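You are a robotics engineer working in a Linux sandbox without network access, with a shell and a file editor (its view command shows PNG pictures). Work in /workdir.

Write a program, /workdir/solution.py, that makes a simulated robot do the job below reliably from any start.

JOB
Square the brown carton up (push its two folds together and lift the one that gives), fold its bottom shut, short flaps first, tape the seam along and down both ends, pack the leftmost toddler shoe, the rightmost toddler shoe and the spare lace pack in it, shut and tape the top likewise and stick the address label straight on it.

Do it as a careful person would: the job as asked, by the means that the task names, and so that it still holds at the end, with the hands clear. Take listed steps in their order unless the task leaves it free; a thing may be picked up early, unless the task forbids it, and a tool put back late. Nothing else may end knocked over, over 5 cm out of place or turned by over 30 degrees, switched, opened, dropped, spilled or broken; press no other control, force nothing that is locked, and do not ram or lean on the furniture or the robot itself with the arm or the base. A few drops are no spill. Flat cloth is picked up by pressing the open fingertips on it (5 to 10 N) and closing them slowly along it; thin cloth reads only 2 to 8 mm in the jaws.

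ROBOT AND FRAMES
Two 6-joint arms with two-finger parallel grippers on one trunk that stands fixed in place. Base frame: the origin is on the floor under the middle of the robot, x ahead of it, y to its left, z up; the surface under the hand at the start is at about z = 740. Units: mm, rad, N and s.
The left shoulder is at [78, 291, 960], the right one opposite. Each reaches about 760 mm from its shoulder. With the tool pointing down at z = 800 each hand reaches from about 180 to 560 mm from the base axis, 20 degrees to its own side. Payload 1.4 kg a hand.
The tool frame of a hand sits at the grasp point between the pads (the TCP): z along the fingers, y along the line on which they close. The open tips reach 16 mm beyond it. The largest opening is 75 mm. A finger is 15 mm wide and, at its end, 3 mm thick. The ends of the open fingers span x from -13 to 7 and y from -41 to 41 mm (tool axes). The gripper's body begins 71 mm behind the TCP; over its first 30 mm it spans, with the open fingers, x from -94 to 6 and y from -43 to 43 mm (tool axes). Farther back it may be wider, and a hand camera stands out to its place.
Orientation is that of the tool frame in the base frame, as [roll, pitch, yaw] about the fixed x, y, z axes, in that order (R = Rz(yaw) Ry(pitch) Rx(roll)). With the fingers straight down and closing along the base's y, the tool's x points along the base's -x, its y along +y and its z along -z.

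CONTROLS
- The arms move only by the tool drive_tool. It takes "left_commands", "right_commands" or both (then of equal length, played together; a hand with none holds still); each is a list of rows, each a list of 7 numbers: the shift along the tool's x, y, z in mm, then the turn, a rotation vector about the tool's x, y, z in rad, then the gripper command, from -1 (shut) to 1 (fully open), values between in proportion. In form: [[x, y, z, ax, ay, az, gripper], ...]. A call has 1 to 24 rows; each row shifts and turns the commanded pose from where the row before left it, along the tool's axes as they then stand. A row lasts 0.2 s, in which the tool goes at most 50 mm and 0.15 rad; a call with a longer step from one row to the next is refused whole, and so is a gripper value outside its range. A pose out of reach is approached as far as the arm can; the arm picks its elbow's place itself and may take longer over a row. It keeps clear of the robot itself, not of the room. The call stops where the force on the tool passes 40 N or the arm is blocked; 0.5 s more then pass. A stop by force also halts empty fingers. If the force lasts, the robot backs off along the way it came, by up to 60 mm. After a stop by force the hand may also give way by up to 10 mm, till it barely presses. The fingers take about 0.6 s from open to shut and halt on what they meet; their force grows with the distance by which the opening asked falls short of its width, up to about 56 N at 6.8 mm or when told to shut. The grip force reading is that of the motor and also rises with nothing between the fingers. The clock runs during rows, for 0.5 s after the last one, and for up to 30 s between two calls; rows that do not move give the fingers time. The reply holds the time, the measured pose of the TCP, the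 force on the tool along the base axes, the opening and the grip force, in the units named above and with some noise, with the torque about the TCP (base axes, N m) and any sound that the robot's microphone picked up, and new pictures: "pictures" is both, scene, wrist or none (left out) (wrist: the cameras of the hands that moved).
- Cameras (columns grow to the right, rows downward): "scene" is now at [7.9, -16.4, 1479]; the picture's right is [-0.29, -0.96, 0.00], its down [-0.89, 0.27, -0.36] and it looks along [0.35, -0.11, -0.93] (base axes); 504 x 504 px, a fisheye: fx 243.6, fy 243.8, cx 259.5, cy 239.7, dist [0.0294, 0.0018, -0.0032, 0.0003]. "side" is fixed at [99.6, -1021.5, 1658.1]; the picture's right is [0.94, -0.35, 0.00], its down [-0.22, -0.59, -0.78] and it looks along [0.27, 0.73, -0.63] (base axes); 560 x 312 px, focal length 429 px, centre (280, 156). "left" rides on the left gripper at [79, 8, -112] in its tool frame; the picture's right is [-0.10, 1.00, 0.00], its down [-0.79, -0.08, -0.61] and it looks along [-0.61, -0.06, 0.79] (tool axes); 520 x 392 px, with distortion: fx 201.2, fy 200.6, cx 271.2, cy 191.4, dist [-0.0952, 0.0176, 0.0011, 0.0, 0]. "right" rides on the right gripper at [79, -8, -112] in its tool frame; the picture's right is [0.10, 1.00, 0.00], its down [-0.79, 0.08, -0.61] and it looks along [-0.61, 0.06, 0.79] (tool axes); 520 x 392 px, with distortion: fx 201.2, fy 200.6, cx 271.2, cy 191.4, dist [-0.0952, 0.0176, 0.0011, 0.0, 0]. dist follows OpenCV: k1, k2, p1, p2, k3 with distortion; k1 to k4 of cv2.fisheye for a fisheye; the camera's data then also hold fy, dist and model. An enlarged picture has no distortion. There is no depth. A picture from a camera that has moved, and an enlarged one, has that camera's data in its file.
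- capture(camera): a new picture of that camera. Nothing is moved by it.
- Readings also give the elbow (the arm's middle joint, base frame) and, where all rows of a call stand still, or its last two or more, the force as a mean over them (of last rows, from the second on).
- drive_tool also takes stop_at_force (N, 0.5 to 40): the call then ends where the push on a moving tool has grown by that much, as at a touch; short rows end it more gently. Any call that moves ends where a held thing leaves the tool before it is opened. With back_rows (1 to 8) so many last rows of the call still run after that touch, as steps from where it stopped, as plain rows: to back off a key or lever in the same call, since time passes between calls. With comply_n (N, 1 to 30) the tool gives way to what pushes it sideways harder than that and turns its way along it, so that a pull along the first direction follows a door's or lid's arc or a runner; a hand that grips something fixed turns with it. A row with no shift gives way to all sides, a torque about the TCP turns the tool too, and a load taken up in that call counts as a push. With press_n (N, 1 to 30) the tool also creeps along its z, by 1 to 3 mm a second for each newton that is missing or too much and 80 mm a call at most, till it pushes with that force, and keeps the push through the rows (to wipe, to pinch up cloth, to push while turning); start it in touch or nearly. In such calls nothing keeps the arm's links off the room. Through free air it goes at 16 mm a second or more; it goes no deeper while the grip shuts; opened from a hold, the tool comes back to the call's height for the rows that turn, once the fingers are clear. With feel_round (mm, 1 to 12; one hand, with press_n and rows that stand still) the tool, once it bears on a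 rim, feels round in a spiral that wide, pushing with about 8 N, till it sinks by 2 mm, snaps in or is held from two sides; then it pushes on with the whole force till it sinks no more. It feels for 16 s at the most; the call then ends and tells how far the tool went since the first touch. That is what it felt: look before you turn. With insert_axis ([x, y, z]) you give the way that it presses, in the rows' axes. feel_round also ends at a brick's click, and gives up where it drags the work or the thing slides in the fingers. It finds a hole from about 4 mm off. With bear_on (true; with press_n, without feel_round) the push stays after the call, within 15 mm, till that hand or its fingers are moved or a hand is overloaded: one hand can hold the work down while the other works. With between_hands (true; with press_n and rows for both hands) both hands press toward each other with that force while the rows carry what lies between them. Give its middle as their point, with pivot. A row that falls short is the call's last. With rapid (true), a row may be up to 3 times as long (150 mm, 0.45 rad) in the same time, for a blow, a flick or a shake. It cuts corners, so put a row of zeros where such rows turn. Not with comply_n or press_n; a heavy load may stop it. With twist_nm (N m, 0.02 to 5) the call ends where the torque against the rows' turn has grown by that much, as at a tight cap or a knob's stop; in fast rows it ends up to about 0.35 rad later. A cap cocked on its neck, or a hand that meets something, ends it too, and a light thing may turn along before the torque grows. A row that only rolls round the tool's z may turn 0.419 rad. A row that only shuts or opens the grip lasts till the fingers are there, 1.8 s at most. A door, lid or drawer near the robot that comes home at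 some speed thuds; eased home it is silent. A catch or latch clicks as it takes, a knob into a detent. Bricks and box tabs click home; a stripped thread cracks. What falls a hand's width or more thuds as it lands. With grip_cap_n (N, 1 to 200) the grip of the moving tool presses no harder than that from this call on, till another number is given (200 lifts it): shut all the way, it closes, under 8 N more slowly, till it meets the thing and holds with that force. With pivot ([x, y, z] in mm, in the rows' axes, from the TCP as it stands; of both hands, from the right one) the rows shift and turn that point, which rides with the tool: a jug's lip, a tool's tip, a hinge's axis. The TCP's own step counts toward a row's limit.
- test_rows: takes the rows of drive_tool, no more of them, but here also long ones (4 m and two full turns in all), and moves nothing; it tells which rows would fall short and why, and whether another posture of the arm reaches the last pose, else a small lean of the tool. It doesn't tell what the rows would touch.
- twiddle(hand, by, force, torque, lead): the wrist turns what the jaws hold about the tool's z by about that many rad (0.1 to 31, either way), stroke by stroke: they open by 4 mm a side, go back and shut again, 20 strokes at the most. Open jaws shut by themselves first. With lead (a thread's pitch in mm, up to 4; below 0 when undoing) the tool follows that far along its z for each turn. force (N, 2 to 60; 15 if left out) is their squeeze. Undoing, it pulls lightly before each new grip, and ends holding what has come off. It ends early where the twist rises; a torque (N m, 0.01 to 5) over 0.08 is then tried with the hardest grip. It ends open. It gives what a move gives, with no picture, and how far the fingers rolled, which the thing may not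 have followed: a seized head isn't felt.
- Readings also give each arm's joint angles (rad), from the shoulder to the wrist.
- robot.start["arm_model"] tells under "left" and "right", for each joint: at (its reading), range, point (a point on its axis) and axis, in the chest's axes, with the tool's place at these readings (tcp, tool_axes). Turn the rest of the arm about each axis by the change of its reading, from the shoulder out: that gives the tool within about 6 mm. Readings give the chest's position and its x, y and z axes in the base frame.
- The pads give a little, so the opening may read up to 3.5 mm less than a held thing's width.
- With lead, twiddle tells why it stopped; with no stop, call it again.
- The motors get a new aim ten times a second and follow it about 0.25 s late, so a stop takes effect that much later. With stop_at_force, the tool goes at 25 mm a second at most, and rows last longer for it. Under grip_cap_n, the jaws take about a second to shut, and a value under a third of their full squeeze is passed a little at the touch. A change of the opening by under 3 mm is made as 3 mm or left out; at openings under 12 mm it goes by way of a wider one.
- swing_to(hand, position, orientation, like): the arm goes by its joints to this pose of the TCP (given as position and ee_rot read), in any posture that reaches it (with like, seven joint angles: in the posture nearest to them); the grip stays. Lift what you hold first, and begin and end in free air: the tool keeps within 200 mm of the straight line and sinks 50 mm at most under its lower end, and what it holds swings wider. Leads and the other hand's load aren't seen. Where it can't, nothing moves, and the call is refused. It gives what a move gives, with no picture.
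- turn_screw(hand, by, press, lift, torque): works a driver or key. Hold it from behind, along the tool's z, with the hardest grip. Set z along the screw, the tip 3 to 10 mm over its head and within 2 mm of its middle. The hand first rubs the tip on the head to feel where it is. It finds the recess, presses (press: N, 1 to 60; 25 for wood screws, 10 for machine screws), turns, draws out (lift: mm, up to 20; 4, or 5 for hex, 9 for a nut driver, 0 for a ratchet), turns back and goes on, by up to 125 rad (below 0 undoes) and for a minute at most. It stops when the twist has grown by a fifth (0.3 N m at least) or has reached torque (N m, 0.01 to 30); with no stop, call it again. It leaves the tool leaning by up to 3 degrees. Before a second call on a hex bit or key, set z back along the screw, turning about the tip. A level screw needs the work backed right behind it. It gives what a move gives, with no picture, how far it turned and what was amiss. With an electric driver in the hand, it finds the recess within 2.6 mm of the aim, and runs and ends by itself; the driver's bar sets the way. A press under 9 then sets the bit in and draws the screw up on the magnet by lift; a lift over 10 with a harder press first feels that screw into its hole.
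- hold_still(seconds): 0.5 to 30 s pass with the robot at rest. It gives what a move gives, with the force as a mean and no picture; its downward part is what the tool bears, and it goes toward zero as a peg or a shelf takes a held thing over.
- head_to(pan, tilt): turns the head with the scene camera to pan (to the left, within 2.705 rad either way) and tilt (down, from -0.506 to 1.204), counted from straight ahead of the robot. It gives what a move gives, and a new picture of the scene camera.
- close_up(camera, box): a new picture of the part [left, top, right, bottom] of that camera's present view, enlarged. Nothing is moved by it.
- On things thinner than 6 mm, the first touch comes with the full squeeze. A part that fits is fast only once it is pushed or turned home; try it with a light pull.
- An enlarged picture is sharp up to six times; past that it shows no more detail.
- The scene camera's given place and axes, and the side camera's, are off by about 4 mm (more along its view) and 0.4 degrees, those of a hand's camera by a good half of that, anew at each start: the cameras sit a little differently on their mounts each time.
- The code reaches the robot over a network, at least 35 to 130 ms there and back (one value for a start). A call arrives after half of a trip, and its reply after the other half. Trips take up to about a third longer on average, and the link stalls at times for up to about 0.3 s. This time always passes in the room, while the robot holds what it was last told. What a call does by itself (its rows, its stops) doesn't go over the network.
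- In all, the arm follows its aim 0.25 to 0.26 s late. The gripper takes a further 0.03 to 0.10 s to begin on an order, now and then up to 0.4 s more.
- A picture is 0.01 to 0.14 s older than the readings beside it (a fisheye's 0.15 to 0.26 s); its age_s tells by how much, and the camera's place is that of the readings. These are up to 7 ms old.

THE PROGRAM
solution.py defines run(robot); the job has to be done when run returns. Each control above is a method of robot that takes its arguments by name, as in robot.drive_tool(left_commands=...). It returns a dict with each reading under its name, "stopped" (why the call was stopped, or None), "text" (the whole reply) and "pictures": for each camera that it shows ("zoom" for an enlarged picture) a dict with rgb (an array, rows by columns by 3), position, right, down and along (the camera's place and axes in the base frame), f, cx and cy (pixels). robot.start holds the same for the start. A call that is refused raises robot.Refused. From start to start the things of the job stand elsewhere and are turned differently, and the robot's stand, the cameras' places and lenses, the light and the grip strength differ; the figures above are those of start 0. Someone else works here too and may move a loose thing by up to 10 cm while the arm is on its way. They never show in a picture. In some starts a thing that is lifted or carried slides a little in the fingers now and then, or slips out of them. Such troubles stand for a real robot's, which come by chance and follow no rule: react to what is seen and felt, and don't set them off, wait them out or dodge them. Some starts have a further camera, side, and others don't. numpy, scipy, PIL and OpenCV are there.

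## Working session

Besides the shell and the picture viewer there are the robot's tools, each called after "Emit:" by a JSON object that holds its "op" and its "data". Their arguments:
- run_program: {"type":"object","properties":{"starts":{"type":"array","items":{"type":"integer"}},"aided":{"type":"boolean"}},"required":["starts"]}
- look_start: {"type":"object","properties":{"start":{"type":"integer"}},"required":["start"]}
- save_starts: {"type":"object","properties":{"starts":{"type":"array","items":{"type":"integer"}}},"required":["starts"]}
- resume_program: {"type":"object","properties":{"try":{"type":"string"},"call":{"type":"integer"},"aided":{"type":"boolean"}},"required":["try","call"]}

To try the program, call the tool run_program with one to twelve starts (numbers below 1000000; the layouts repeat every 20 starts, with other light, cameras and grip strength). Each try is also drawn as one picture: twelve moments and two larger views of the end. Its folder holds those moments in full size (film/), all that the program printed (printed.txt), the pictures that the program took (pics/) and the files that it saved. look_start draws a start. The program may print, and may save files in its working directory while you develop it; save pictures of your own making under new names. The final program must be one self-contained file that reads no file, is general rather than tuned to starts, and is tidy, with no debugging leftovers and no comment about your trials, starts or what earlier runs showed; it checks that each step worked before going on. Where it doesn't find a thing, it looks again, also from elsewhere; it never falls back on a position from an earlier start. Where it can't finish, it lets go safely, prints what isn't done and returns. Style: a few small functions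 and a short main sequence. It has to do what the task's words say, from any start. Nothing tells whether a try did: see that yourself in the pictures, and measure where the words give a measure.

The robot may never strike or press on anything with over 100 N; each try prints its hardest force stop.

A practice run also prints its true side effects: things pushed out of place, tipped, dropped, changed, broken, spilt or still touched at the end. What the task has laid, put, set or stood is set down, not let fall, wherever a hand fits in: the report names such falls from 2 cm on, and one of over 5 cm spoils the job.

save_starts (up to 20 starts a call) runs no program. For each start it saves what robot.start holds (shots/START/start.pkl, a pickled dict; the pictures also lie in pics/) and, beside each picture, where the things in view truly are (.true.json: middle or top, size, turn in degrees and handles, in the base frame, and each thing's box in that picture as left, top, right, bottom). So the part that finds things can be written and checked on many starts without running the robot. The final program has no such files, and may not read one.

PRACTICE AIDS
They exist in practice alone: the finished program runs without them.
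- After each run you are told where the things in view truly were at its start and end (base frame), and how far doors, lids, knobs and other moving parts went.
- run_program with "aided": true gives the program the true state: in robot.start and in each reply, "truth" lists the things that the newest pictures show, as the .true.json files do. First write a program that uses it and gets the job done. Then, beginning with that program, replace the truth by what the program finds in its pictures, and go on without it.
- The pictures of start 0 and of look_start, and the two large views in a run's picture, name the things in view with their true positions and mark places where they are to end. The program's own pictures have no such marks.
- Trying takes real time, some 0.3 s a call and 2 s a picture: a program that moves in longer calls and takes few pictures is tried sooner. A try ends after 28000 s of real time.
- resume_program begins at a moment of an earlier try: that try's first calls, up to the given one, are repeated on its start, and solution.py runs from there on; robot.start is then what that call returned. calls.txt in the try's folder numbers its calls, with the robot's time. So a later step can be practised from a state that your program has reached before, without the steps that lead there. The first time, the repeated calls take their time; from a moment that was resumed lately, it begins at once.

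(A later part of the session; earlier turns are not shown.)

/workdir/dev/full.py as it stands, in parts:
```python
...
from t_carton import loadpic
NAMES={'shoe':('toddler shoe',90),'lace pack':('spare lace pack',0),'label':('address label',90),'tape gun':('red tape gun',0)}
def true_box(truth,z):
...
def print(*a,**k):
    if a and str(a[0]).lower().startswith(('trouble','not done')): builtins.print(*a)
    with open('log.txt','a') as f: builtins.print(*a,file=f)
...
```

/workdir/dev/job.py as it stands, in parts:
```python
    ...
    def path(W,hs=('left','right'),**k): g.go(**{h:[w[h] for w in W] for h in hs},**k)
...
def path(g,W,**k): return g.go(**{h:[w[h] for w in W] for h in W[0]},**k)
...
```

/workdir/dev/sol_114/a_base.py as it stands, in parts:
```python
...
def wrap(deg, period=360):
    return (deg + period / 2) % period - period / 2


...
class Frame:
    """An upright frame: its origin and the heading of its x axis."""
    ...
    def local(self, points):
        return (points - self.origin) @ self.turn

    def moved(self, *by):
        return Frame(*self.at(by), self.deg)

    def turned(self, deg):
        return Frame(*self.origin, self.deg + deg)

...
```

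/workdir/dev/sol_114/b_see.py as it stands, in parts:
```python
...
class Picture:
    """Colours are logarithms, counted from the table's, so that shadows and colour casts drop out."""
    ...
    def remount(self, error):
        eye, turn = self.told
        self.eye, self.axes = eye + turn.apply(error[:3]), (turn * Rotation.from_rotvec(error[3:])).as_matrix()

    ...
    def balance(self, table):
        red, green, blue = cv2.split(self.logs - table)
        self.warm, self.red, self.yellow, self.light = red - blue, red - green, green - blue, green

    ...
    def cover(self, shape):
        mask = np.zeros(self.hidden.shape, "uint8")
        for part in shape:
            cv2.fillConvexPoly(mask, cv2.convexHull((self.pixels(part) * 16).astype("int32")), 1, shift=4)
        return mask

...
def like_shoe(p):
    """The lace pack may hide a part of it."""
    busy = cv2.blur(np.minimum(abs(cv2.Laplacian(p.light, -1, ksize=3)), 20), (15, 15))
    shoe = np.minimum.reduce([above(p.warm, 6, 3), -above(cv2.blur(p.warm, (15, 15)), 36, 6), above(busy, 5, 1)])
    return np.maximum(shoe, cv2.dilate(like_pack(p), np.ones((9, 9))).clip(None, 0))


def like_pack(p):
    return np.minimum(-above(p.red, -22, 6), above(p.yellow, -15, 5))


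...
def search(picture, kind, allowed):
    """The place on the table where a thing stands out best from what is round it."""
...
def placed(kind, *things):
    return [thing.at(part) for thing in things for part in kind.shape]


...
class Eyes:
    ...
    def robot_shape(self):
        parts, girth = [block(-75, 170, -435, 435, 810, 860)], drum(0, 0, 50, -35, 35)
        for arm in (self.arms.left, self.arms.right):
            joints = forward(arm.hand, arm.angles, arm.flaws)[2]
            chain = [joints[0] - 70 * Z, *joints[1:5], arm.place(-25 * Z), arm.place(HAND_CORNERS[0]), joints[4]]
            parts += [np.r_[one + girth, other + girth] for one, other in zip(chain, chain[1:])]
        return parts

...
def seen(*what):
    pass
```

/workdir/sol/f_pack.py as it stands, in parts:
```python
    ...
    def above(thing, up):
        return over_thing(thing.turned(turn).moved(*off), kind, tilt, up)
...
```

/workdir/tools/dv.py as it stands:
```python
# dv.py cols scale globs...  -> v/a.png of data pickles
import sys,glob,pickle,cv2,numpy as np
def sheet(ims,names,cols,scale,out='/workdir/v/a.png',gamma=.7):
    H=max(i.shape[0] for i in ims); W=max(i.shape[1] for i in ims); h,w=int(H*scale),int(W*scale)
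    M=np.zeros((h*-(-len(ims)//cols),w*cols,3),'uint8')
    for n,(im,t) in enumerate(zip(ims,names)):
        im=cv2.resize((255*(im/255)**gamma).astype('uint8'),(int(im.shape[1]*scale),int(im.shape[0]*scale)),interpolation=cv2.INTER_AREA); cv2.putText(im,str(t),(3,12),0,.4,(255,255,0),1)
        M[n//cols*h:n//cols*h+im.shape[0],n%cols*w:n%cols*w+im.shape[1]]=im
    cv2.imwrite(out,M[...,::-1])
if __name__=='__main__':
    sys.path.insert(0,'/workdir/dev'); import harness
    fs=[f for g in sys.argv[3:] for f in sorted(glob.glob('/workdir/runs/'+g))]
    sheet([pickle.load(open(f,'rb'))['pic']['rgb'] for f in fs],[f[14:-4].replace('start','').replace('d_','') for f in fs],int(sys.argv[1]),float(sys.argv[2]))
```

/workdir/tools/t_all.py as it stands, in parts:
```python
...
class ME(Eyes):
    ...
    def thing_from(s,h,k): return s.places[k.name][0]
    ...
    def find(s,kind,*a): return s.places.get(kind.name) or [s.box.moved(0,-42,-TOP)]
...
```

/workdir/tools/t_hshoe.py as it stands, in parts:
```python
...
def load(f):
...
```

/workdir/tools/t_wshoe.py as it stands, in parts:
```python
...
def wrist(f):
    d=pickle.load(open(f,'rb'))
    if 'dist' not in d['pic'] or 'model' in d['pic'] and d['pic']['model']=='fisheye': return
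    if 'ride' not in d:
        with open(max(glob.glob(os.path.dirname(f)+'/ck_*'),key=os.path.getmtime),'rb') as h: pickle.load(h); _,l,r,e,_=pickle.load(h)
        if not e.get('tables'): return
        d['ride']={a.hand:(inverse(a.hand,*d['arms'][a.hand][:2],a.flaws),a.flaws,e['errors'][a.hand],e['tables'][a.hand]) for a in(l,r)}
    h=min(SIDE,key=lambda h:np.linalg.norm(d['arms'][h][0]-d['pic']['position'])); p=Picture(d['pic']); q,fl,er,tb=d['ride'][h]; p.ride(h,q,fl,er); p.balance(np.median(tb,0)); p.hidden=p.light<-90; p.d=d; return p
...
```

View /workdir/v/a.png

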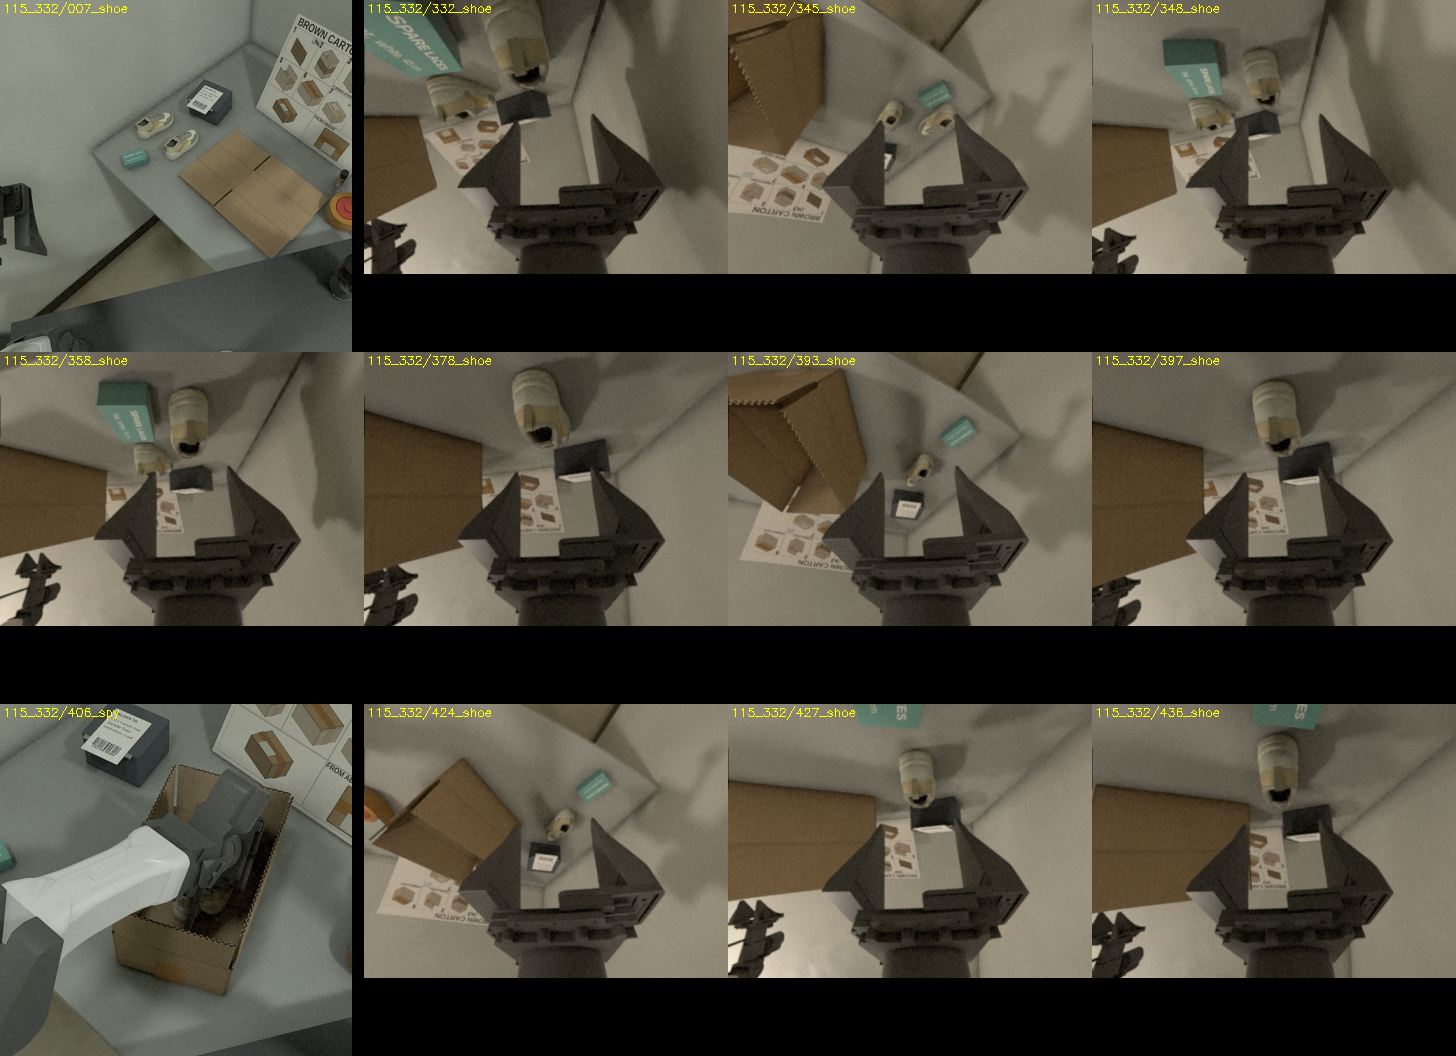

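```bash
cd /workdir && sed -n 50,84p sol/e_tape.py; sed -n 1,17p sol/b_see.py; sed -n 40,203p sol/b_see.py
```

```text
        if arms[hand].miss()[2] < -4:
            break
    print("   table at", round(up - arms[hand].miss()[2]))
    arms.settle(over(min(4, up - arms[hand].miss()[2] + 6)), speed=6)


def take_gun(arms, eyes):
    whereabouts(arms, eyes, GUN)
    gun = come_over(arms, eyes, "right", GUN, lambda gun, up: at_gun(gun, 70 + 0.7 * up, 56))
    reach_down(arms, "right", lambda up: at_gun(gun, up))
    if not 16 < arms.grip("right", 0) < 28:
        raise Trouble("the right hand missed the tape gun")
    arms.right.load, arms.right.source = (in_hand(GUN_WEIGHT[0]), GUN_WEIGHT[1]), arms.right.source or arms.right.goal
    arms.move(at_gun(gun, 10), at_gun(gun, 230), speed=14)


def put_back(arms, hand):
    """Set what a hand carries down where it was taken."""
    arm = arms[hand]

    def over(up):
        closing = arm.source.turn[:, 1]
        return {hand: arm.source._replace(point=arm.source.point + up * unit(Z - closing * closing[2]))}
    arms.travel(over(230), 25)
    arms.settle(over(30), speed=15)
    arms.move(over(2), speed=6, trim=2)
    arm.load = NIL, 0
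    arms.move(over(0), speed=5, wait=1)
    arms.grip(hand, min(75, arm.opening + 33))
    arms.move(over(50), over(170), speed=20)
    arm.source = None


class Roller:
    """Guides the gun's roller in the carton's frame: by place along a face, by force into it."""


# ---------------------------------------------------------------- shapes
# A shape is a list of convex parts, each given by its points.

ON_SIDE, ON_FLAPS, ON_END, ON_BOTTOM = TABLE + vec(88, 136, 124, 54.5)      # heights of the middle of the carton
TOP = 54.5


def block(x0, x1, y0, y1, z0, z1):
    return grid([x0, x1], [y0, y1], [z0, z1])


def drum(x, y, radius, *heights):
    return np.array([vec(x, y, z) + radius * heading(deg) for z in heights for deg in range(0, 360, 20)])


MOUNTING = vec(4, 4, 8, 0.007, 0.007, 0.007)       # about how far off a camera sits, in mm and rad


def above(values, limit, blur):
    """1 well above a limit, -1 well below it."""
    return np.clip((values - limit) / blur, -1, 1)


class Picture:
    """Colours are logarithms, counted from the table's, so that shadows and colour casts drop out."""

    def __init__(self, data):
        self.told = vec(*data["position"]), Rotation.from_matrix(np.c_[data["right"], data["down"], data["along"]])
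        self.focus, self.centre = vec(data["f"], data.get("fy", data["f"])), vec(data["cx"], data["cy"]) - 0.5
        self.fisheye, self.dist = data.get("model") == "fisheye", data.get("dist", np.zeros(4))
        self.logs = 100 * np.log(cv2.GaussianBlur(data["rgb"].astype("float32"), (0, 0), 1) + 1.5)
        self.hidden = np.zeros(self.logs.shape[:2], bool)
        self.remount(np.zeros(6))

    def remount(self, error):
        eye, turn = self.told
        self.eye, self.axes = eye + turn.apply(error[:3]), (turn * Rotation.from_rotvec(error[3:])).as_matrix()

    def ride(self, hand, q, flaws, error):
        """Move a hand's camera from where the joint readings q put it to where it is on an arm with flaws."""
        (read, axes), (tcp, turn) = forward(hand, q)[:2], forward(hand, q, flaws)[:2]
        self.remount(error)
        self.eye, self.axes = tcp + turn @ axes.T @ (self.eye - read), turn @ axes.T @ self.axes

    def hits(self, sights, heights):
        """Where rays, given in the camera's axes, come down to these heights."""
        rays = sights @ self.axes.T
        return self.eye + rays * (heights - self.eye[2]) / rays[:, 2:]

    def table_colour(self, area):
        logs = self.sample(self.logs, area).reshape(-1, 3)
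        logs = logs[logs[:, 1] > np.percentile(logs[logs[:, 1] > 0, 1], 80) - 70]
        warm = logs[:, 0] - logs[:, 2]
        level = np.percentile(warm, 25)
        for _ in range(5):
            level = warm[abs(warm - level) < 4].mean()
        return logs[abs(warm - level) < 4].mean(0)

    def balance(self, table):
        red, green, blue = cv2.split(self.logs - table)
        self.warm, self.red, self.yellow, self.light = red - blue, red - green, green - blue, green

    def pixels(self, points):
        seen = (points - self.eye) @ self.axes
        off = np.linalg.norm(seen[..., :2], axis=-1, keepdims=True) + 1e-9
        r = np.arctan2(off, seen[..., 2:])
        r = r if self.fisheye else np.tan(r.clip(0, 1.3))
        return seen[..., :2] / off * r * (1 + self.dist[0] * r**2 + self.dist[1] * r**4) * self.focus + self.centre

    def sample(self, layer, points):
        return cv2.remap(layer.astype("float32"), self.pixels(points).astype("float32"), None, cv2.INTER_LINEAR)

    def cover(self, shape):
        mask = np.zeros(self.hidden.shape, "uint8")
        for part in shape:
            cv2.fillConvexPoly(mask, cv2.convexHull((self.pixels(part) * 16).astype("int32")), 1, shift=4)
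        return mask

    def judge(self, looks):
        """How much each pixel speaks for a thing; what the robot may hide doesn't speak against it."""
        evidence = looks(self)
        return np.where(self.hidden, evidence.clip(0), evidence).astype("float32")

    def fit(self, looks, shape, start, steps, trust=0, besides=()):
        """Vary a shape's numbers till it covers what looks like the thing; tell them, and how well it does.
        A step away from the start has to gain more than `trust` pixels. What lies in `besides` doesn't count."""
        evidence, free = self.judge(looks) * (1 - cv2.dilate(self.cover(besides), np.ones((7, 7)))), np.zeros(len(start))

        def loss(free):
            return trust * free @ free - np.vdot(evidence, self.cover(shape(*start + free * steps)))
        for size in (1, -0.5, 0.2):
            simplex = np.r_[[free], free + size * np.eye(len(free))]
            free = minimize(loss, free, method="Nelder-Mead", options={"initial_simplex": simplex, "xatol": 0.03, "fatol": 50}).x
        mask = self.cover(shape(*start + free * steps))
        inside, rim = evidence[mask > 0], evidence[cv2.dilate(mask, np.ones((21, 21))) > mask]
        return start + free * steps, inside.clip(0).sum() / (abs(inside).sum() + rim.clip(0).sum() + 0.1 * mask.sum() + 1)


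def like_carton(p):
    return np.minimum.reduce([above(p.warm, 32, 8), above(p.red, 13, 4), -above(p.warm, 92, 10).clip(0) + 1])


def like_shoe(p):
    """The lace pack may hide a part of it."""
    busy = cv2.blur(np.minimum(abs(cv2.Laplacian(p.light, -1, ksize=3)), 20), (15, 15))
    shoe = np.minimum.reduce([above(p.warm, 6, 3), -above(cv2.blur(p.warm, (15, 15)), 36, 6), above(busy, 5, 1)])
    return np.maximum(shoe, cv2.dilate(like_pack(p), np.ones((9, 9))).clip(None, 0))


def like_pack(p):
    return np.minimum(-above(p.red, -22, 6), above(p.yellow, -15, 5))


def like_label(p):
    return np.minimum(above(p.light - cv2.erode(p.light, np.ones((61, 61))), 110, 20), -above(abs(p.warm - 8), 16, 4))


def like_bright(p):
    blank = cv2.morphologyEx(p.light, cv2.MORPH_CLOSE, np.ones((7, 7)))
    return above(blank - cv2.GaussianBlur(blank, (0, 0), 8), 0, 20)


def like_paper(p):
    return np.minimum(-above(p.warm, 32, 8), above(cv2.morphologyEx(p.light, cv2.MORPH_CLOSE, np.ones((9, 9))), -10, 15))


def like_red(p):
    return above(p.red - p.yellow, 35, 15)


def like_tape(p):
    return np.minimum(above(p.yellow, 47, 8), above(p.red, 30, 6))


# A thing's frame is on the table under its middle, with x along it.
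Kind = namedtuple("Kind", "name looks shape period")
FOLD = 205                                   # from the flat carton's middle to either fold
FLAT = Kind("flat carton", like_carton, [block(-FOLD, FOLD, -136, 136, 2, 11)], 180)
SHOE = Kind("shoe", like_shoe, [np.r_[drum(-50, 0, 21, 3, 20), drum(22, 0, 27, 3, 20), drum(52, 0, 19, 8, 25),
                                      drum(-55, 0, 13, 56), drum(-5, 0, 12, 60)]], 180)
PACK = Kind("lace pack", like_pack, [block(-37.5, 37.5, -22.5, 22.5, 0, 28)], 180)
SHEET = block(-57, 57, -38, 38, 0, 0)
LABEL = Kind("label", like_label, [SHEET + 75 * Z], 180)
STUCK = Kind("stuck label", like_paper, [SHEET + 2 * TOP * Z], 180)
GUN = Kind("tape gun", like_red, [drum(35, 10, 37, 56), block(-153, -25, -28.5, -6.5, 14, 44)], 360)
FEEDER = block(-33, 87, -59, 59, 0, 75)
WHOLE_GUN = [drum(35, 10, 53, -25, 25), GUN.shape[1] - 29 * Z, block(80, 153, -60, -42, -25, 25)]

CELL = 4
MAP = grid(range(-160, 900, CELL), range(-800, 560, CELL), [TABLE]).reshape(265, 340, 3)


def cells(points):
    return ((points - MAP[0, 0])[..., 1::-1] / CELL).round().astype("int32")


def search(picture, kind, allowed):
    """The place on the table where a thing stands out best from what is round it."""
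    height = np.concatenate(kind.shape)[:, 2].mean()
    plan, found = picture.sample(picture.judge(kind.looks), MAP + Z * height), []
    half = int(abs(np.concatenate(kind.shape)[:, :2]).max() * 1.2) // CELL + 6
    for deg in range(0, kind.period, 10):
        mask = np.zeros((2 * half + 1,) * 2, "float32")
        for part in kind.shape:
            cv2.fillConvexPoly(mask, cv2.convexHull(cells(part @ spin(Z, -deg) + MAP[half, half])), 1)
        rim = cv2.dilate(mask, np.ones((9, 9))) - cv2.dilate(mask, np.ones((3, 3)))
        score = cv2.filter2D(plan, -1, mask / mask.sum() - 0.6 * rim / rim.sum()) - 9 * ~allowed
        found.append((score.max(), *MAP.reshape(-1, 3)[score.argmax(), :2], deg))
    return max(found)


def around(point, within):
    return np.linalg.norm((MAP - point)[..., :2], axis=2) < within


def placed(kind, *things):
    return [thing.at(part) for thing in things for part in kind.shape]
```

```bash
cd /workdir && sed -n 296,337p sol/b_see.py; sed -n 352,362p sol/b_see.py; sed -n 422,473p sol/b_see.py; ls tools | tr '\n' ' '
```

```text
            picture.ride(hand, q, *np.split(free * likely, [11]))
            gaps += [*((picture.hits(sights, points[:, 2:]) - points) * outward).sum(1)]
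        return np.r_[np.arcsinh(np.array(gaps) / 1.5), 2 * free]
    for within in (75, 35, 20):
        edges = [flat_edges(picture, flat, within) for picture, _ in views]
        free = least_squares(misfit, free, ftol=1e-4).x
    return *np.split(free * likely, [11]), np.mean(abs(misfit(free)) < 1.7)


class Eyes:
    def __init__(self, arms):
        self.arms = arms
        self.turn_head(0)
        self.table = self.head.table_colour(MAP[105:205, 90:240])
        self.errors = {"scene": mounting_error(self.head), "left": np.zeros(6), "right": np.zeros(6)}
        self.turn_head(-0.25)
        self.tables = {hand: [] for hand in SIDE}
        self.corner = self.leaflet = self.clear = self.box = self.flaps = None
        self.places = {}        # where the things of each kind were last seen
        self.failures = 0       # of the present step

    def turn_head(self, pan):
        self.head = Picture(self.arms.call("head_to", pan=pan, tilt=1.15)["pictures"]["scene"])
        self.head.hidden = self.head.cover(self.robot_shape()[1:]) > 0

    def robot_shape(self):
        parts, girth = [block(-75, 170, -435, 435, 810, 860)], drum(0, 0, 50, -35, 35)
        for arm in (self.arms.left, self.arms.right):
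            joints = forward(arm.hand, arm.angles, arm.flaws)[2]
            chain = [joints[0] - 70 * Z, *joints[1:5], arm.place(-25 * Z), arm.place(HAND_CORNERS[0]), joints[4]]
            parts += [np.r_[one + girth, other + girth] for one, other in zip(chain, chain[1:])]
        return parts

    def look(self, point, half):
        u, v = self.head.pixels(point).clip(half, len(self.head.logs) - half).astype(int).tolist()
        reply = self.arms.call("close_up", camera="scene", box=[u - half, v - half, u + half, v + half])
        picture = Picture(reply["pictures"]["zoom"])
        picture.remount(self.errors["scene"])
        picture.balance(self.table)
        picture.hidden = picture.cover(self.robot_shape()) > 0
        return picture


    def carton_from(self, hand):
        """The carton's frame as a hand that is close to it sees it."""
        box, picture = self.box, self.peek(hand, self.box.origin)
        shape = carton_shape(box.origin[2], box.shear, box.flaps)
        by, match = picture.fit(like_carton, lambda *by: box.moved(*by).at(shape), NIL, vec(6, 6, 6), trust=25)
        seen("near", picture, by, 1, match)
        if match < 0.66 or np.linalg.norm(by) > 35:
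            raise Trouble("the carton isn't where it was")
        return box.moved(*by)


    def room(self, points):
        columns, rows = cells(points).T
        return self.clear[rows, columns].min()

    def support(self, points):
        """How far points are from the table's front edge."""
        return self.corner.local(points)[..., 0].min()

    def carton(self, flaps=None, least_match=0.66):
        """The squared carton's frame."""
        self.flaps = flaps or self.flaps
        for half, turns in ((95, [0]), (130, [-35, 0, 35])):
            box = fit_carton(self.look(self.box.origin + 30 * Z, half), self.box, self.flaps, turns)
            if box.match > least_match:
                self.box = box
                return box
        raise Trouble("the carton isn't as it should be")

    def gaping(self):
        """Whether the carton's dark inside shows where the right flap should lie."""
        picture = self.look(self.box.origin + TOP * Z, 65)
        left, right = (np.median(picture.sample(picture.light, self.box.at(patch(x, x + 50, -50, 10, 50))[None])) for x in (-110, 50))
        print("   gaping", round(right - left))
        return right < left - 24

    def roller(self):
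        """Where the roller of the gun in the right hand is."""
        arm = self.arms.right

        def place(points, along, across, deg):
            return arm.tcp + (in_hand(points + vec(along, 0, across)) @ spin(Y, deg)) @ arm.turn.T
        picture = self.look(arm.place(in_hand(NIL)), 80)
        picture.hidden &= picture.warm < 12
        slip, match = picture.fit(lambda p: np.maximum(like_red(p), like_tape(p)), lambda *e: [place(p, *e) for p in WHOLE_GUN],
                                  NIL, vec(6, 6, 3), trust=40)
        seen("roller", picture, place(ROLLER, *slip), 1, match)
        if match < 0.45:
            raise Trouble("the tape gun isn't in the hand as it should be")
        return place(ROLLER, *slip)

    def tape_on(self, points):
        """The part of these points of the carton that has tape on it."""
        picture = self.look(self.box.at(points).mean(0), 65)
        on, *beside = (picture.sample(picture.warm, self.box.at(points + y * Y)[None]) for y in (0, -50, 50))
        tape = on > np.mean(beside, axis=0) + 8
        print("   tape", "".join(".#"[int(t)] for t in tape[0, ::2]) if 0 < tape.mean() < 1 else tape.mean())
        return tape.mean()


def seen(*what):
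    pass
__pycache__ build.py dry.py dv.py e ed.py handerr.py l layouts.py lint.py maps.py mont.py packs.py pn.py pv.py t_all.py t_box.py t_cal.py t_cal10.py t_cal2.py t_cal3.py t_cal4.py t_cal5.py t_cal6.py t_cal7.py t_cal8.py t_cal9.py t_carton.py t_corner.py t_flat.py t_gun.py t_held.py t_hshoe.py t_lab.py t_label.py t_lean.py t_map.py t_pack.py t_pinch.py t_plan.py t_roller.py t_see.py t_short.py t_spot.py t_tape.py t_wall.py t_wshoe.py tb.py 
```

```bash
cd /workdir && cat tools/t_wshoe.py; cat tools/t_box.py; grep -n "def " tools/t_carton.py tools/t_see.py
```

```text
"wrist views of things: picture, evidence"
import sys; sys.path.insert(0,'/workdir/dev')
from full import *
from PIL import Image
def wrist(f):
    d=pickle.load(open(f,'rb'))
    if 'dist' not in d['pic'] or 'model' in d['pic'] and d['pic']['model']=='fisheye': return
    if 'ride' not in d:
        with open(max(glob.glob(os.path.dirname(f)+'/ck_*'),key=os.path.getmtime),'rb') as h: pickle.load(h); _,l,r,e,_=pickle.load(h)
        if not e.get('tables'): return
        d['ride']={a.hand:(inverse(a.hand,*d['arms'][a.hand][:2],a.flaws),a.flaws,e['errors'][a.hand],e['tables'][a.hand]) for a in(l,r)}
    h=min(SIDE,key=lambda h:np.linalg.norm(d['arms'][h][0]-d['pic']['position'])); p=Picture(d['pic']); q,fl,er,tb=d['ride'][h]; p.ride(h,q,fl,er); p.balance(np.median(tb,0)); p.hidden=p.light<-90; p.d=d; return p
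if __name__=='__main__':
    O=[]
    for g in sys.argv[1:]:
      for f in sorted(glob.glob('/workdir/runs/'+g)):
        p=wrist(f)
        if not p: continue
        K=SHOE if 'shoe' in f else PACK; im=p.d['pic']['rgb'].copy()
        for t in p.d['truth']:
            if t['name']==NAMES[K.name][0]:
                m=p.cover([Frame(*t['centre'][:2],740,t['yaw']+NAMES[K.name][1]).at(K.shape[0])]); im[m>cv2.erode(m,np.ones((3,3)))]=(255,0,0)
        cv2.putText(im,f[23:-4],(0,14),0,.5,(255,255,0)); O.append(np.vstack([im,np.dstack([(p.judge(K.looks)*120+128).astype('uint8')]*3)[:280]]))
    Image.fromarray(np.hstack(O)).resize((min(1900,520*len(O)),int(672*min(1,1900/520/len(O))))).save('/workdir/v/a.png')
import sys; sys.path.insert(0,'/workdir/dev')
from mock import *
_p=S.posture; worst={}
def post(h,g,*a):
    q=_p(h,g,*a); worst[h]=max(worst.get(h,0),round(np.degrees(np.linalg.norm(turn_between(g.turn,forward(h,q)[1]))))); return q
S.posture=post
stiff(); S.print=lambda *a,**k:None; Arm.strain=lambda s:NIL; Arms.grip=lambda s,h,j,m=0:4
for k in map(int,sys.argv[2:]):
    m=Mock(); arms=Arms(m); e=TruthEyes(None); e.layout(k); e.carton=lambda f=0:e.box; e.tape_on=lambda *a:.3; rest_hands(arms); T=things(k); m.log=[]
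    for i in map(int,sys.argv[1].split(',')):
        name,fn,*a=STEPS[i]; e.box=station(e,ON_BOTTOM if "top" in name else ON_END if "its bottom" in name else ON_FLAPS)
        try: worst.clear(); fn(arms,e,*a); report(m,T,'%d %s '%(k,show(e.box))+name+str({h[0]:v for h,v in worst.items() if v>4}),lim=15)
        except Trouble as x: print('   ',name,x)
tools/t_carton.py:5:def loadpic(f):
tools/t_carton.py:8:    def __init__(s,run):
tools/t_carton.py:11:    def set(s,d):
tools/t_carton.py:14:    def __getitem__(s,h): return getattr(s,h)
tools/t_carton.py:15:    def call(s,n,**k): return dict(pictures={c:s.pic for c in('scene','zoom','left','right')})
tools/t_carton.py:16:def draw(rgb,p,shape):
tools/t_see.py:6:def hide(p,r):
tools/t_see.py:17:    def one(kind,tr,o,allowed):
```

```bash
cd /workdir && python3 tools/t_wshoe.py '115_start332/d_378_shoe.pkl' '115_start332/d_436_shoe.pkl' '115_start332/d_454_shoe.pkl' && sed -n 1,60p tools/t_carton.py
```

```text
import sys,time; sys.path[:0]=['/workdir/dev','/workdir/tools']
from harness import *
from dv import sheet
from PIL import Image
def loadpic(f):
    p=json.load(open(f[:-4]+'.json')); p['rgb']=np.array(Image.open(f).convert('RGB')); return p
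class FA:
    def __init__(s,run):
        s.left,s.right=[types.SimpleNamespace(hand=h) for h in SIDE]; s.set(pickle.load(open(sorted(glob.glob(run+'/d_*'))[0],'rb')))
        s.pic=loadpic([f for f in sorted(glob.glob(run+'/pics/*_scene.png')) if '/000' not in f][0])
    def set(s,d):
        s.pic=d['pic']
        for a in(s.left,s.right): a.tcp,a.turn,_=d['arms'][a.hand]; a.place=lambda at=TIP,a=a:a.tcp+a.turn@at; a.flaws=FLAWLESS; a.angles=inverse(a.hand,a.tcp,a.turn)
    def __getitem__(s,h): return getattr(s,h)
    def call(s,n,**k): return dict(pictures={c:s.pic for c in('scene','zoom','left','right')})
def draw(rgb,p,shape):
    im=rgb.copy()
    for part in shape: cv2.polylines(im,[cv2.convexHull(p.pixels(part).round().astype('int32'))],True,(0,255,0))
    return im
last={}
S.seen=lambda n,p,F,s,m:last.update(p=p,F=F,s=s,m=m)
if __name__=='__main__':
  ims=[];N=[]
  for run in sorted(glob.glob('/workdir/runs/'+sys.argv[1])):
    fs=sorted(glob.glob(run+'/d_*box*'))
    if not fs: continue
    A=FA(run); e=Eyes(A); print(run[14:],e.error*[1,1,1,57,57,57])
    for f in fs:
        d=pickle.load(open(f,'rb')); A.set(d); z=min((ON_SIDE,ON_FLAPS,ON_BOTTOM),key=lambda z:abs(z-d['c'][2])); T=Frame(*d['c'][:2],z,wrap(bearing(d['a'])+55,180)-55)
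        now={t['name']:t.get('now') for t in d['truth']}; fl=[now.get('brown carton %s bottom flap'%n) for n in('left','right','back','front')]
        g=T.moved(40,-30,0); g=Frame(*g.origin,g.deg+8); t0=time.time(); e.carton(g,[0 if x is None else 45*round(x/45) for x in fl]); F=last['F']
        print(f[-11:-8],T.local(F.origin)[:2],'%.1f'%(F.deg-T.deg),'sh %.0f/%.0f'%(F.shear,np.degrees(np.arcsin(d['a']@d['b']))),F.flaps.round(),fl,'%.2f %.1fs'%(last['m'],time.time()-t0))
        ims.append(draw(d['pic']['rgb'],last['p'],F.at(carton_shape(z,F.shear,F.flaps)))); N.append(f[-11:-8])
  sheet(ims[:12],N,4,.6)
```

View /workdir/v/a.png

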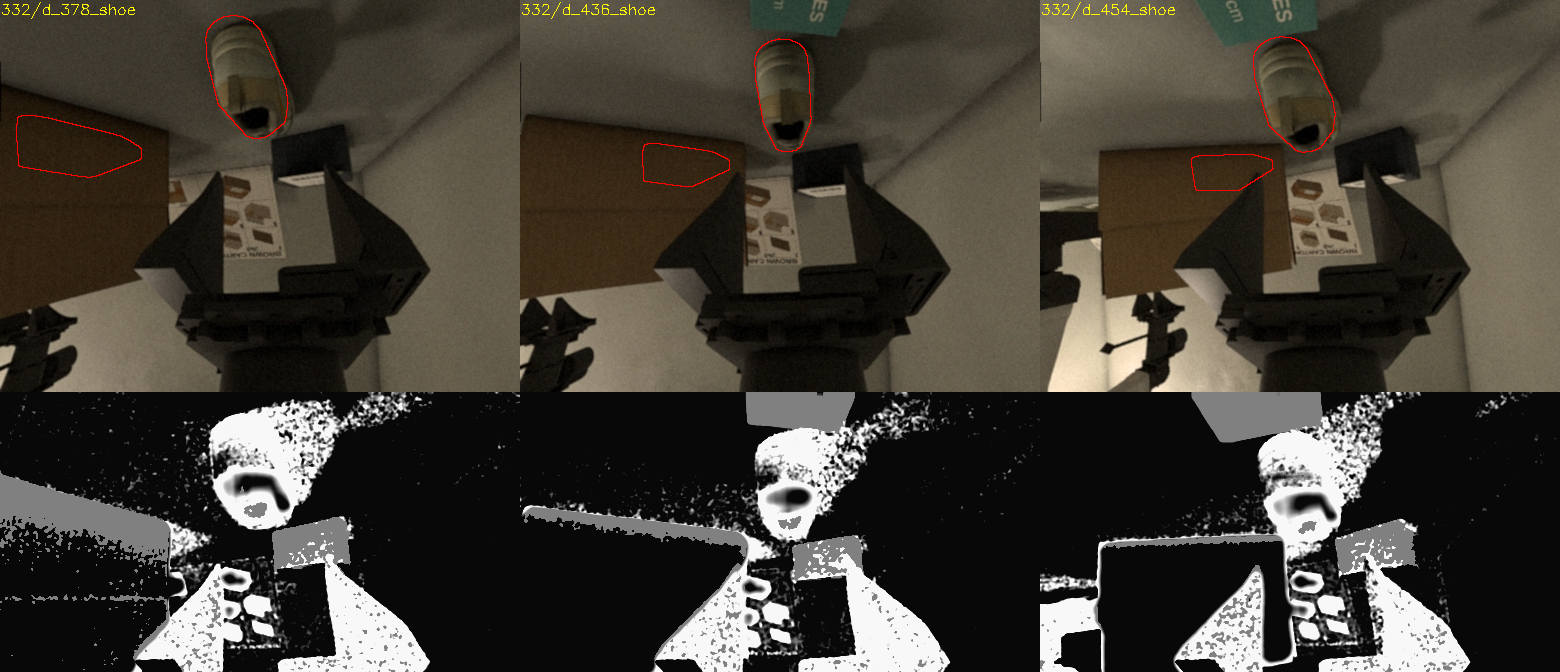

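```bash
cd /workdir && cat > tools/t_wshoe2.py <<'E'
"variants of the close shoe fit on all saved wrist views"
import sys; sys.path[:0]=['/workdir/dev','/workdir/tools']
from t_wshoe import *
import builtins; print=builtins.print
def cases():
    if os.path.exists('/tmp/wshoe.pkl'): return pickle.load(open('/tmp/wshoe.pkl','rb'))
    L=[]
    for f in sorted(glob.glob('/workdir/runs/1[01]*/d_*_shoe.pkl')):
        try: p=wrist(f)
        except Exception as x: continue
        if p and p.d['arms']['left'][0][2]<900 and p.d['truth'] and any(t['name']=='toddler shoe' for t in p.d['truth']): L.append(f)
    pickle.dump(L,open('/tmp/wshoe.pkl','wb')); return L
def shoes(p):
    F=Frame(*p.d['F']); T=[Frame(*t['centre'][:2],740,F.deg+wrap(t['yaw']+90-F.deg,180)) for t in p.d['truth'] if t['name']=='toddler shoe' and t['centre'][2]<775]
    return F,sorted(T,key=lambda t:np.linalg.norm(t.origin-F.origin))
if __name__=='__main__':
    L=cases(); print(len(L)); seen=set()
    for f in L:
        r=f.split('/')[3]
        if r in seen and '332' not in r: continue
        seen.add(r); p=wrist(f); F,T=shoes(p)
        if not T: continue
        m=p.cover(placed(SHOE,T[0])); al=p.cover(placed(SHOE,*T)); rim=(cv2.dilate(m,np.ones((91,91)))>cv2.dilate(al,np.ones((25,25))))&(like_pack(p)<0)&(p.warm<25)&~p.hidden; rim[130:]=0; ins=cv2.erode(m,np.ones((15,15)))>0
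        w=cv2.blur(p.warm,(5,5)); busy=cv2.blur(np.minimum(abs(cv2.Laplacian(p.light,-1,ksize=3)),20),(15,15)); fp=(like_shoe(p)>0)[rim].mean()
        if fp>.05 or len(seen)%6==0: print(f[14:-9].replace('start',''),'shoe w',np.percentile(w[ins],[5,25,50]).round(),'b',np.percentile(busy[ins],[5,50]).round(),'l',np.percentile(p.light[ins],[25,75]).round(),'| rim w',np.percentile(w[rim],[10,50,95]).round(),'b',np.percentile(busy[rim],[50,90]).round(),'l',np.percentile(p.light[rim],[10,50]).round(),'fp %.2f'%fp)
E
rm -f /tmp/wshoe.pkl; time python3 tools/t_wshoe2.py
```

```text
193
101_149/d_319 shoe w [ 4.  7. 14.] b [5. 9.] l [-40. -10.] | rim w [-3. -1.  6.] b [4. 6.] l [-54. -17.] fp 0.05
103_174/d_332 shoe w [ 6. 10. 15.] b [ 5. 10.] l [-38.  15.] | rim w [-2. -1.  5.] b [2. 4.] l [-44.   5.] fp 0.01
104_187/d_429 shoe w [-1.  4. 10.] b [ 5. 10.] l [-71.  12.] | rim w [-6. -3. -1.] b [5. 7.] l [-55. -24.] fp 0.00
104_199/d_329 shoe w [ 9. 12. 17.] b [ 6. 11.] l [-74. -25.] | rim w [-0.  1.  2.] b [3. 5.] l [-46. -14.] fp 0.01
105_204/d_354 shoe w [ 6.  8. 14.] b [3. 9.] l [-77.  -6.] | rim w [-1.  5.  8.] b [3. 6.] l [-74. -51.] fp 0.05
105_209/d_335 shoe w [ 4.  6. 11.] b [4. 9.] l [-38. -13.] | rim w [-3. -2.  3.] b [4. 6.] l [-50.  -7.] fp 0.00
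110_222/d_415 shoe w [-2.  4. 11.] b [ 4. 10.] l [-46.   5.] | rim w [-2. -0.  2.] b [3. 4.] l [-47. -35.] fp 0.00
110_224/d_338 shoe w [ 5.  9. 17.] b [ 4. 10.] l [-66. -13.] | rim w [-2.  1.  8.] b [4. 8.] l [-60. -28.] fp 0.09
110_234/d_335 shoe w [ 6.  9. 14.] b [ 6. 12.] l [-49.  18.] | rim w [-2. -1.  3.] b [2. 4.] l [-42.   6.] fp 0.00
114_263/d_321 shoe w [ 2.  8. 14.] b [ 6. 11.] l [-65. -15.] | rim w [-2.  0.  5.] b [5. 8.] l [-67. -23.] fp 0.06
114_277/d_329 shoe w [ 6. 11. 16.] b [ 5. 11.] l [-64.  -6.] | rim w [-1.  0.  4.] b [1. 3.] l [-54.  -8.] fp 0.00
115_304/d_342 shoe w [ 4.  7. 13.] b [ 4. 11.] l [-68.  -2.] | rim w [-1.  1.  7.] b [4. 6.] l [-45. -13.] fp 0.05
115_305/d_357 shoe w [ 1.  5. 11.] b [4. 9.] l [-51. -21.] | rim w [-2. -2.  3.] b [2. 3.] l [-77. -46.] fp 0.00
115_310/d_339 shoe w [ 1.  9. 17.] b [ 5. 11.] l [-58. -23.] | rim w [-1.  0.  6.] b [4. 9.] l [-65. -17.] fp 0.08
115_315/d_325 shoe w [ 9. 13. 22.] b [4. 9.] l [-65.  11.] | rim w [-1.  4.  8.] b [3. 3.] l [-46. -27.] fp 0.00
115_332/d_332 shoe w [ 6. 12. 19.] b [5. 9.] l [-68. -30.] | rim w [-2.  0. 11.] b [ 7. 11.] l [-83. -24.] fp 0.20
115_332/d_348 shoe w [ 8. 11. 18.] b [ 6. 10.] l [-43. -16.] | rim w [-2.  0.  9.] b [ 6. 10.] l [-64. -18.] fp 0.16
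115_332/d_358 shoe w [ 4. 11. 16.] b [ 6. 10.] l [-51.  -8.] | rim w [-2. -0. 10.] b [ 6. 10.] l [-73. -26.] fp 0.20
115_332/d_378 shoe w [ 2.  9. 15.] b [ 6. 11.] l [-50. -17.] | rim w [-2.  1. 10.] b [ 6. 10.] l [-83. -30.] fp 0.23
115_332/d_397 shoe w [ 3.  9. 14.] b [6. 9.] l [-51.  -8.] | rim w [-2.  1. 10.] b [6. 9.] l [-71. -21.] fp 0.18
115_332/d_427 shoe w [ 5.  8. 13.] b [5. 9.] l [-23.   3.] | rim w [-4. -2.  6.] b [4. 7.] l [-47.  -1.] fp 0.06
115_332/d_436 shoe w [ 3.  8. 16.] b [ 6. 10.] l [-69. -13.] | rim w [-4. -0. 10.] b [ 6. 10.] l [-77. -23.] fp 0.18
115_332/d_454 shoe w [ 6.  9. 15.] b [5. 9.] l [-36.  -6.] | rim w [-3.  1.  9.] b [6. 8.] l [-60. -10.] fp 0.25
115_332/d_471 shoe w [ 6.  9. 16.] b [ 6. 10.] l [-44. -20.] | rim w [-5. -1.  7.] b [ 5. 10.] l [-46.  -7.] fp 0.09
115_332/d_480 shoe w [-45.   3.  13.] b [ 7. 10.] l [-59. -18.] | rim w [-3. -0.  9.] b [5. 9.] l [-65.  -8.] fp 0.17
115_332/d_498 shoe w [-44.  -2.  11.] b [6. 9.] l [-58. -14.] | rim w [-4. -1. 10.] b [ 5. 10.] l [-70. -11.] fp 0.16
real	0m2.944s
user	0m1.931s
sys	0m0.375s
```

```bash
cd /workdir && cat > tools/t_wshoe3.py <<'E'
import sys; sys.path[:0]=['/workdir/dev','/workdir/tools']
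from t_wshoe2 import *
from multiprocessing import Pool
cv2.setNumThreads(1)
def variant(slope,k,blur=1):
    def like(p):
        busy=cv2.blur(np.minimum(abs(cv2.Laplacian(p.light,-1,ksize=3)),20),(15,15)); shade=np.exp(-cv2.blur(p.light,(15,15))/130)
        grain=np.percentile(busy/shade,40)*shade
        shoe=np.minimum.reduce([above(cv2.blur(p.warm,(blur,blur)),6-slope*(p.light+30).clip(None,0),3),-above(cv2.blur(p.warm,(15,15)),36,6),above(busy,np.maximum(5,k*grain),1)])
        return np.maximum(shoe,cv2.dilate(like_pack(p),np.ones((9,9))).clip(None,0))
    return like
V=eval(sys.argv[1])
def one(f):
    p=wrist(f); F,T=shoes(p)
    if not T: return
    rng=np.random.default_rng(int(f[-12:-9])); g=T[0].moved(*rng.normal(0,5,2),0).turned(rng.normal(0,4)); out=[]
    for v in V:
        e=Eyes.__new__(Eyes); e.places={'shoe':[g]+T[1:]}; e.peek=lambda *a:p; last=[]; S.seen=lambda *a:last.append(a)
        S.SHOE=SHOE._replace(looks=variant(*v)); e.thing_from('left',S.SHOE); out.append([*T[0].local(last[0][2].origin),last[0][4]])
    return out
if __name__=='__main__':
    L=cases(); L=[f for i,f in enumerate(L) if i%2 or '332' in f]
    with Pool(2) as P: R=P.map(one,L)
    L=[f for f,r in zip(L,R) if r]; R=np.array([r for r in R if r]); q=[0,2,10,50,90,98,100]
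    for i,v in enumerate(V):
        print(v,'along',np.percentile(R[:,i,0],q).round(),'side',np.percentile(R[:,i,1],q).round(),'match',(100*np.percentile(R[:,i,3],q[:4])).round())
        print('    332',*[R[j,i,:2].round().astype(int) for j,f in enumerate(L) if 'start332' in f])
E
time OMP_NUM_THREADS=1 python3 tools/t_wshoe3.py "[(0,0),(.1,0),(0,1.4),(.06,1.3),(.1,1.3,5)]"
```

```text
(0, 0) along [-96. -69. -25.  -1.   6.  12.  13.] side [-17. -13.  -6.   0.   6.  17.  39.] match [ 0.  2. 64. 74.]
    332 [-25   4] [-6  2] [-6  6] [-3  5] [-12   9] [-3  5] [-69  18] [-35  18] [-24  17] [-45  10] [-41  11]
(0.1, 0) along [-96. -42. -10.   1.   7.  13.  15.] side [-15. -14.  -8.  -1.   4.  13.  39.] match [ 0.  2. 67. 77.]
    332 [-13   3] [-4  2] [-4  4] [2 3] [-6  5] [-2  5] [-8  6] [-31  16] [-18  14] [-36   9] [-32   9]
(0, 1.4) along [-96. -39. -10.  -1.   6.  12.  20.] side [-17. -14.  -7.  -0.   5.   8.  39.] match [ 0.  1. 67. 76.]
    332 [20 -8] [-5  2] [-2  4] [2 3] [-5  5] [-5  6] [-8  5] [-11   8] [-10   9] [-19   5] [-20   7]
(0.06, 1.3) along [-96. -42.  -9.  -0.   7.  11.  14.] side [-15. -14.  -7.  -0.   4.   9.  38.] match [ 0.  2. 68. 78.]
    332 [-9  3] [-4  2] [-6  4] [1 3] [-7  5] [-4  5] [-5  5] [-13   9] [-12  10] [-22   6] [-21   7]
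(0.1, 1.3, 5) along [-96. -33.  -8.   1.   8.  12.  15.] side [-16. -15.  -7.  -1.   5.   8.  38.] match [ 0.  2. 68. 78.]
    332 [-9  3] [-2  1] [-3  5] [2 3] [-5  5] [-2  5] [-4  5] [-11   8] [-8  9] [-20   6] [-17   7]
real	0m15.613s
user	0m29.683s
sys	0m0.129s
```

```bash
cd /workdir && cat > tools/t_over.py <<'E'
import sys; sys.path[:0]=['/workdir/dev','/workdir/tools']
from t_wshoe3 import *
def state(f):
    n=int(re.search(r'd_(\d+)',f)[1]); best=None
    for c in sorted(glob.glob(os.path.dirname(f)+'/ck_*'),key=os.path.getmtime):
        with open(c,'rb') as h: pickle.load(h); v=pickle.load(h)
        if best is None or v[0]<n: best=v
    _,l,r,e,_=best; E=Eyes.__new__(Eyes); E.__dict__.update(e); E.arms=types.SimpleNamespace(left=l,right=r); return E
def anypic(f):
    p=wrist(f); E=state(f)
    if p: return p,E
    d=pickle.load(open(f,'rb')); p=Picture(d['pic']); p.d=d
    for a in(E.arms.left,E.arms.right): a.angles,a.flaws=d['ride'][a.hand][:2]; a.tcp,a.turn,_=d['arms'][a.hand]
    p.remount(E.errors['scene']); p.balance(E.table); p.hidden=p.cover(E.robot_shape())>0; return p,E
def one(f):
    try: p,E=anypic(f)
    except Exception as x: return
    T=[Frame(*t['centre'][:2],740,t['yaw']+90) for t in p.d['truth'] or [] if t['name']=='toddler shoe' and t['centre'][2]<775]; out=[]
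    if not T: return
    if int(f[-12:-9])<60: E.box=None
    for v in V:
        last=[]; S.seen=lambda *a:last.append(a); S.SHOE=SHOE._replace(looks=variant(*v))
        F=E.find(S.SHOE,T[0].origin if E.box else vec(450,-20,740),220 if E.box else 500,len(T),p)
        e=[min(((np.linalg.norm(t.origin-x.origin),abs(wrap(t.deg-x.deg,180))) for t in T)) for x in F]
        out.append([len(T)-len(F),*(np.max(e,0) if e else (0,0)),min(a[3]*a[4] for a in last)])
    return out
if __name__=='__main__':
    near=set(cases()); L=[f for f in sorted(glob.glob('/workdir/runs/1[01]*/d_*_shoe.pkl')) if f not in near]
    with Pool(2) as P: R=P.map(one,L)
    L=[f for f,r in zip(L,R) if r]; R=np.array([r for r in R if r]); q=[50,90,98,100]; print(len(L))
    for i,v in enumerate(V): print(v,'missed',R[:,i,0].sum(),'pos',np.percentile(R[:,i,1],q).round(),'deg',np.percentile(R[:,i,2],q).round(),'score',(100*np.percentile(R[:,i,3],[0,3,10,50])).round(),[f[14:-9] for f,r in zip(L,R) if r[i,0] or r[i,1]>20 or r[i,2]>18])
E
time OMP_NUM_THREADS=1 python3 tools/t_over.py "[(0,0),(.06,1.3),(.1,1.3),(.1,1.3,5)]"
```

```text
159
(0, 0) missed 32.0 pos [  6.  12.  43. 200.] deg [ 4. 14. 52. 89.] score [15. 20. 33. 89.] ['101_start149/d_401', '101_start149/d_409', '101_start149/d_417', '101_start149/d_447', '101_start149/d_455', '101_start152/d_370', '105_start209/d_373', '105_start209/d_394', '105_start209/d_396', '105_start209/d_397', '105_start209/d_412', '105_start209/d_414', '105_start209/d_415', '105_start209/d_431', '105_start209/d_433', '105_start209/d_434', '105_start209/d_451', '105_start209/d_453', '105_start209/d_454', '105_start209/d_456', '105_start209/d_457', '105_start212/d_407', '105_start212/d_409', '105_start212/d_410', '105_start212/d_425', '105_start212/d_427', '105_start212/d_428',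 '105_start212/d_430', '105_start212/d_446', '105_start212/d_448', '105_start212/d_491', '105_start212/d_493', '105_start212/d_494', '105_start212/d_509', '105_start212/d_511', '105_start212/d_512', '110_start224/d_381', '110_start224/d_397', '110_start224/d_413', '110_start224/d_428', '110_start224/d_444', '115_start332/d_467']
(0.06, 1.3) missed 27.0 pos [ 6. 12. 29. 40.] deg [ 4.  9. 31. 77.] score [17. 22. 33. 90.] ['101_start149/d_401', '101_start149/d_409', '101_start149/d_417', '101_start149/d_447', '101_start149/d_455', '105_start209/d_373', '105_start209/d_394', '105_start209/d_396', '105_start209/d_397', '105_start209/d_412', '105_start209/d_414', '105_start209/d_415', '105_start209/d_431', '105_start209/d_433', '105_start209/d_451', '105_start209/d_453', '105_start209/d_454', '105_start209/d_456', '105_start209/d_457', '105_start212/d_407', '105_start212/d_409', '105_start212/d_425', '105_start212/d_427', '105_start212/d_430', '105_start212/d_446', '105_start212/d_448', '105_start212/d_491', '105_start212/d_493', '105_start212/d_494', '105_start212/d_509', '105_start212/d_511', '105_start212/d_512', '110_start224/d_381', '110_start224/d_397', '110_start224/d_413', '110_start224/d_428', '110_start224/d_444']
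(0.1, 1.3) missed 28.0 pos [ 5. 12. 27. 41.] deg [ 4.  9. 33. 88.] score [14. 19. 32. 90.] ['101_start149/d_401', '101_start149/d_409', '101_start149/d_417', '101_start149/d_447', '101_start149/d_455', '105_start209/d_373', '105_start209/d_394', '105_start209/d_396', '105_start209/d_397', '105_start209/d_412', '105_start209/d_414', '105_start209/d_415', '105_start209/d_431', '105_start209/d_433', '105_start209/d_434', '105_start209/d_451', '105_start209/d_453', '105_start209/d_454', '105_start209/d_456', '105_start212/d_407', '105_start212/d_409', '105_start212/d_425', '105_start212/d_427', '105_start212/d_430', '105_start212/d_446', '105_start212/d_448', '105_start212/d_491', '105_start212/d_493', '105_start212/d_494', '105_start212/d_509', '105_start212/d_511', '105_start212/d_512', '110_start224/d_381', '110_start224/d_397', '110_start224/d_413', '110_start224/d_428', '110_start224/d_444', '110_start229/d_351']
(0.1, 1.3, 5) missed 26.0 pos [ 6. 14. 32. 65.] deg [ 4. 19. 73. 88.] score [15. 24. 32. 93.] ['101_start149/d_401', '101_start149/d_409', '101_start149/d_417', '101_start149/d_440', '101_start149/d_447', '101_start149/d_455', '105_start209/d_373', '105_start209/d_394', '105_start209/d_396', '105_start209/d_397', '105_start209/d_412', '105_start209/d_414', '105_start209/d_415', '105_start209/d_431', '105_start209/d_433', '105_start209/d_434', '105_start209/d_451', '105_start209/d_453', '105_start209/d_454', '105_start209/d_456', '105_start209/d_457', '105_start212/d_407', '105_start212/d_409', '105_start212/d_425', '105_start212/d_427', '105_start212/d_428', '105_start212/d_430', '105_start212/d_446', '105_start212/d_448', '105_start212/d_449', '105_start212/d_491', '105_start212/d_493', '105_start212/d_494', '105_start212/d_509', '105_start212/d_511', '105_start212/d_512',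 '110_start224/d_381', '110_start224/d_397', '110_start224/d_413', '110_start224/d_428', '110_start224/d_444', '110_start229/d_351']
real	1m43.422s
user	3m9.509s
sys	0m2.667s
```

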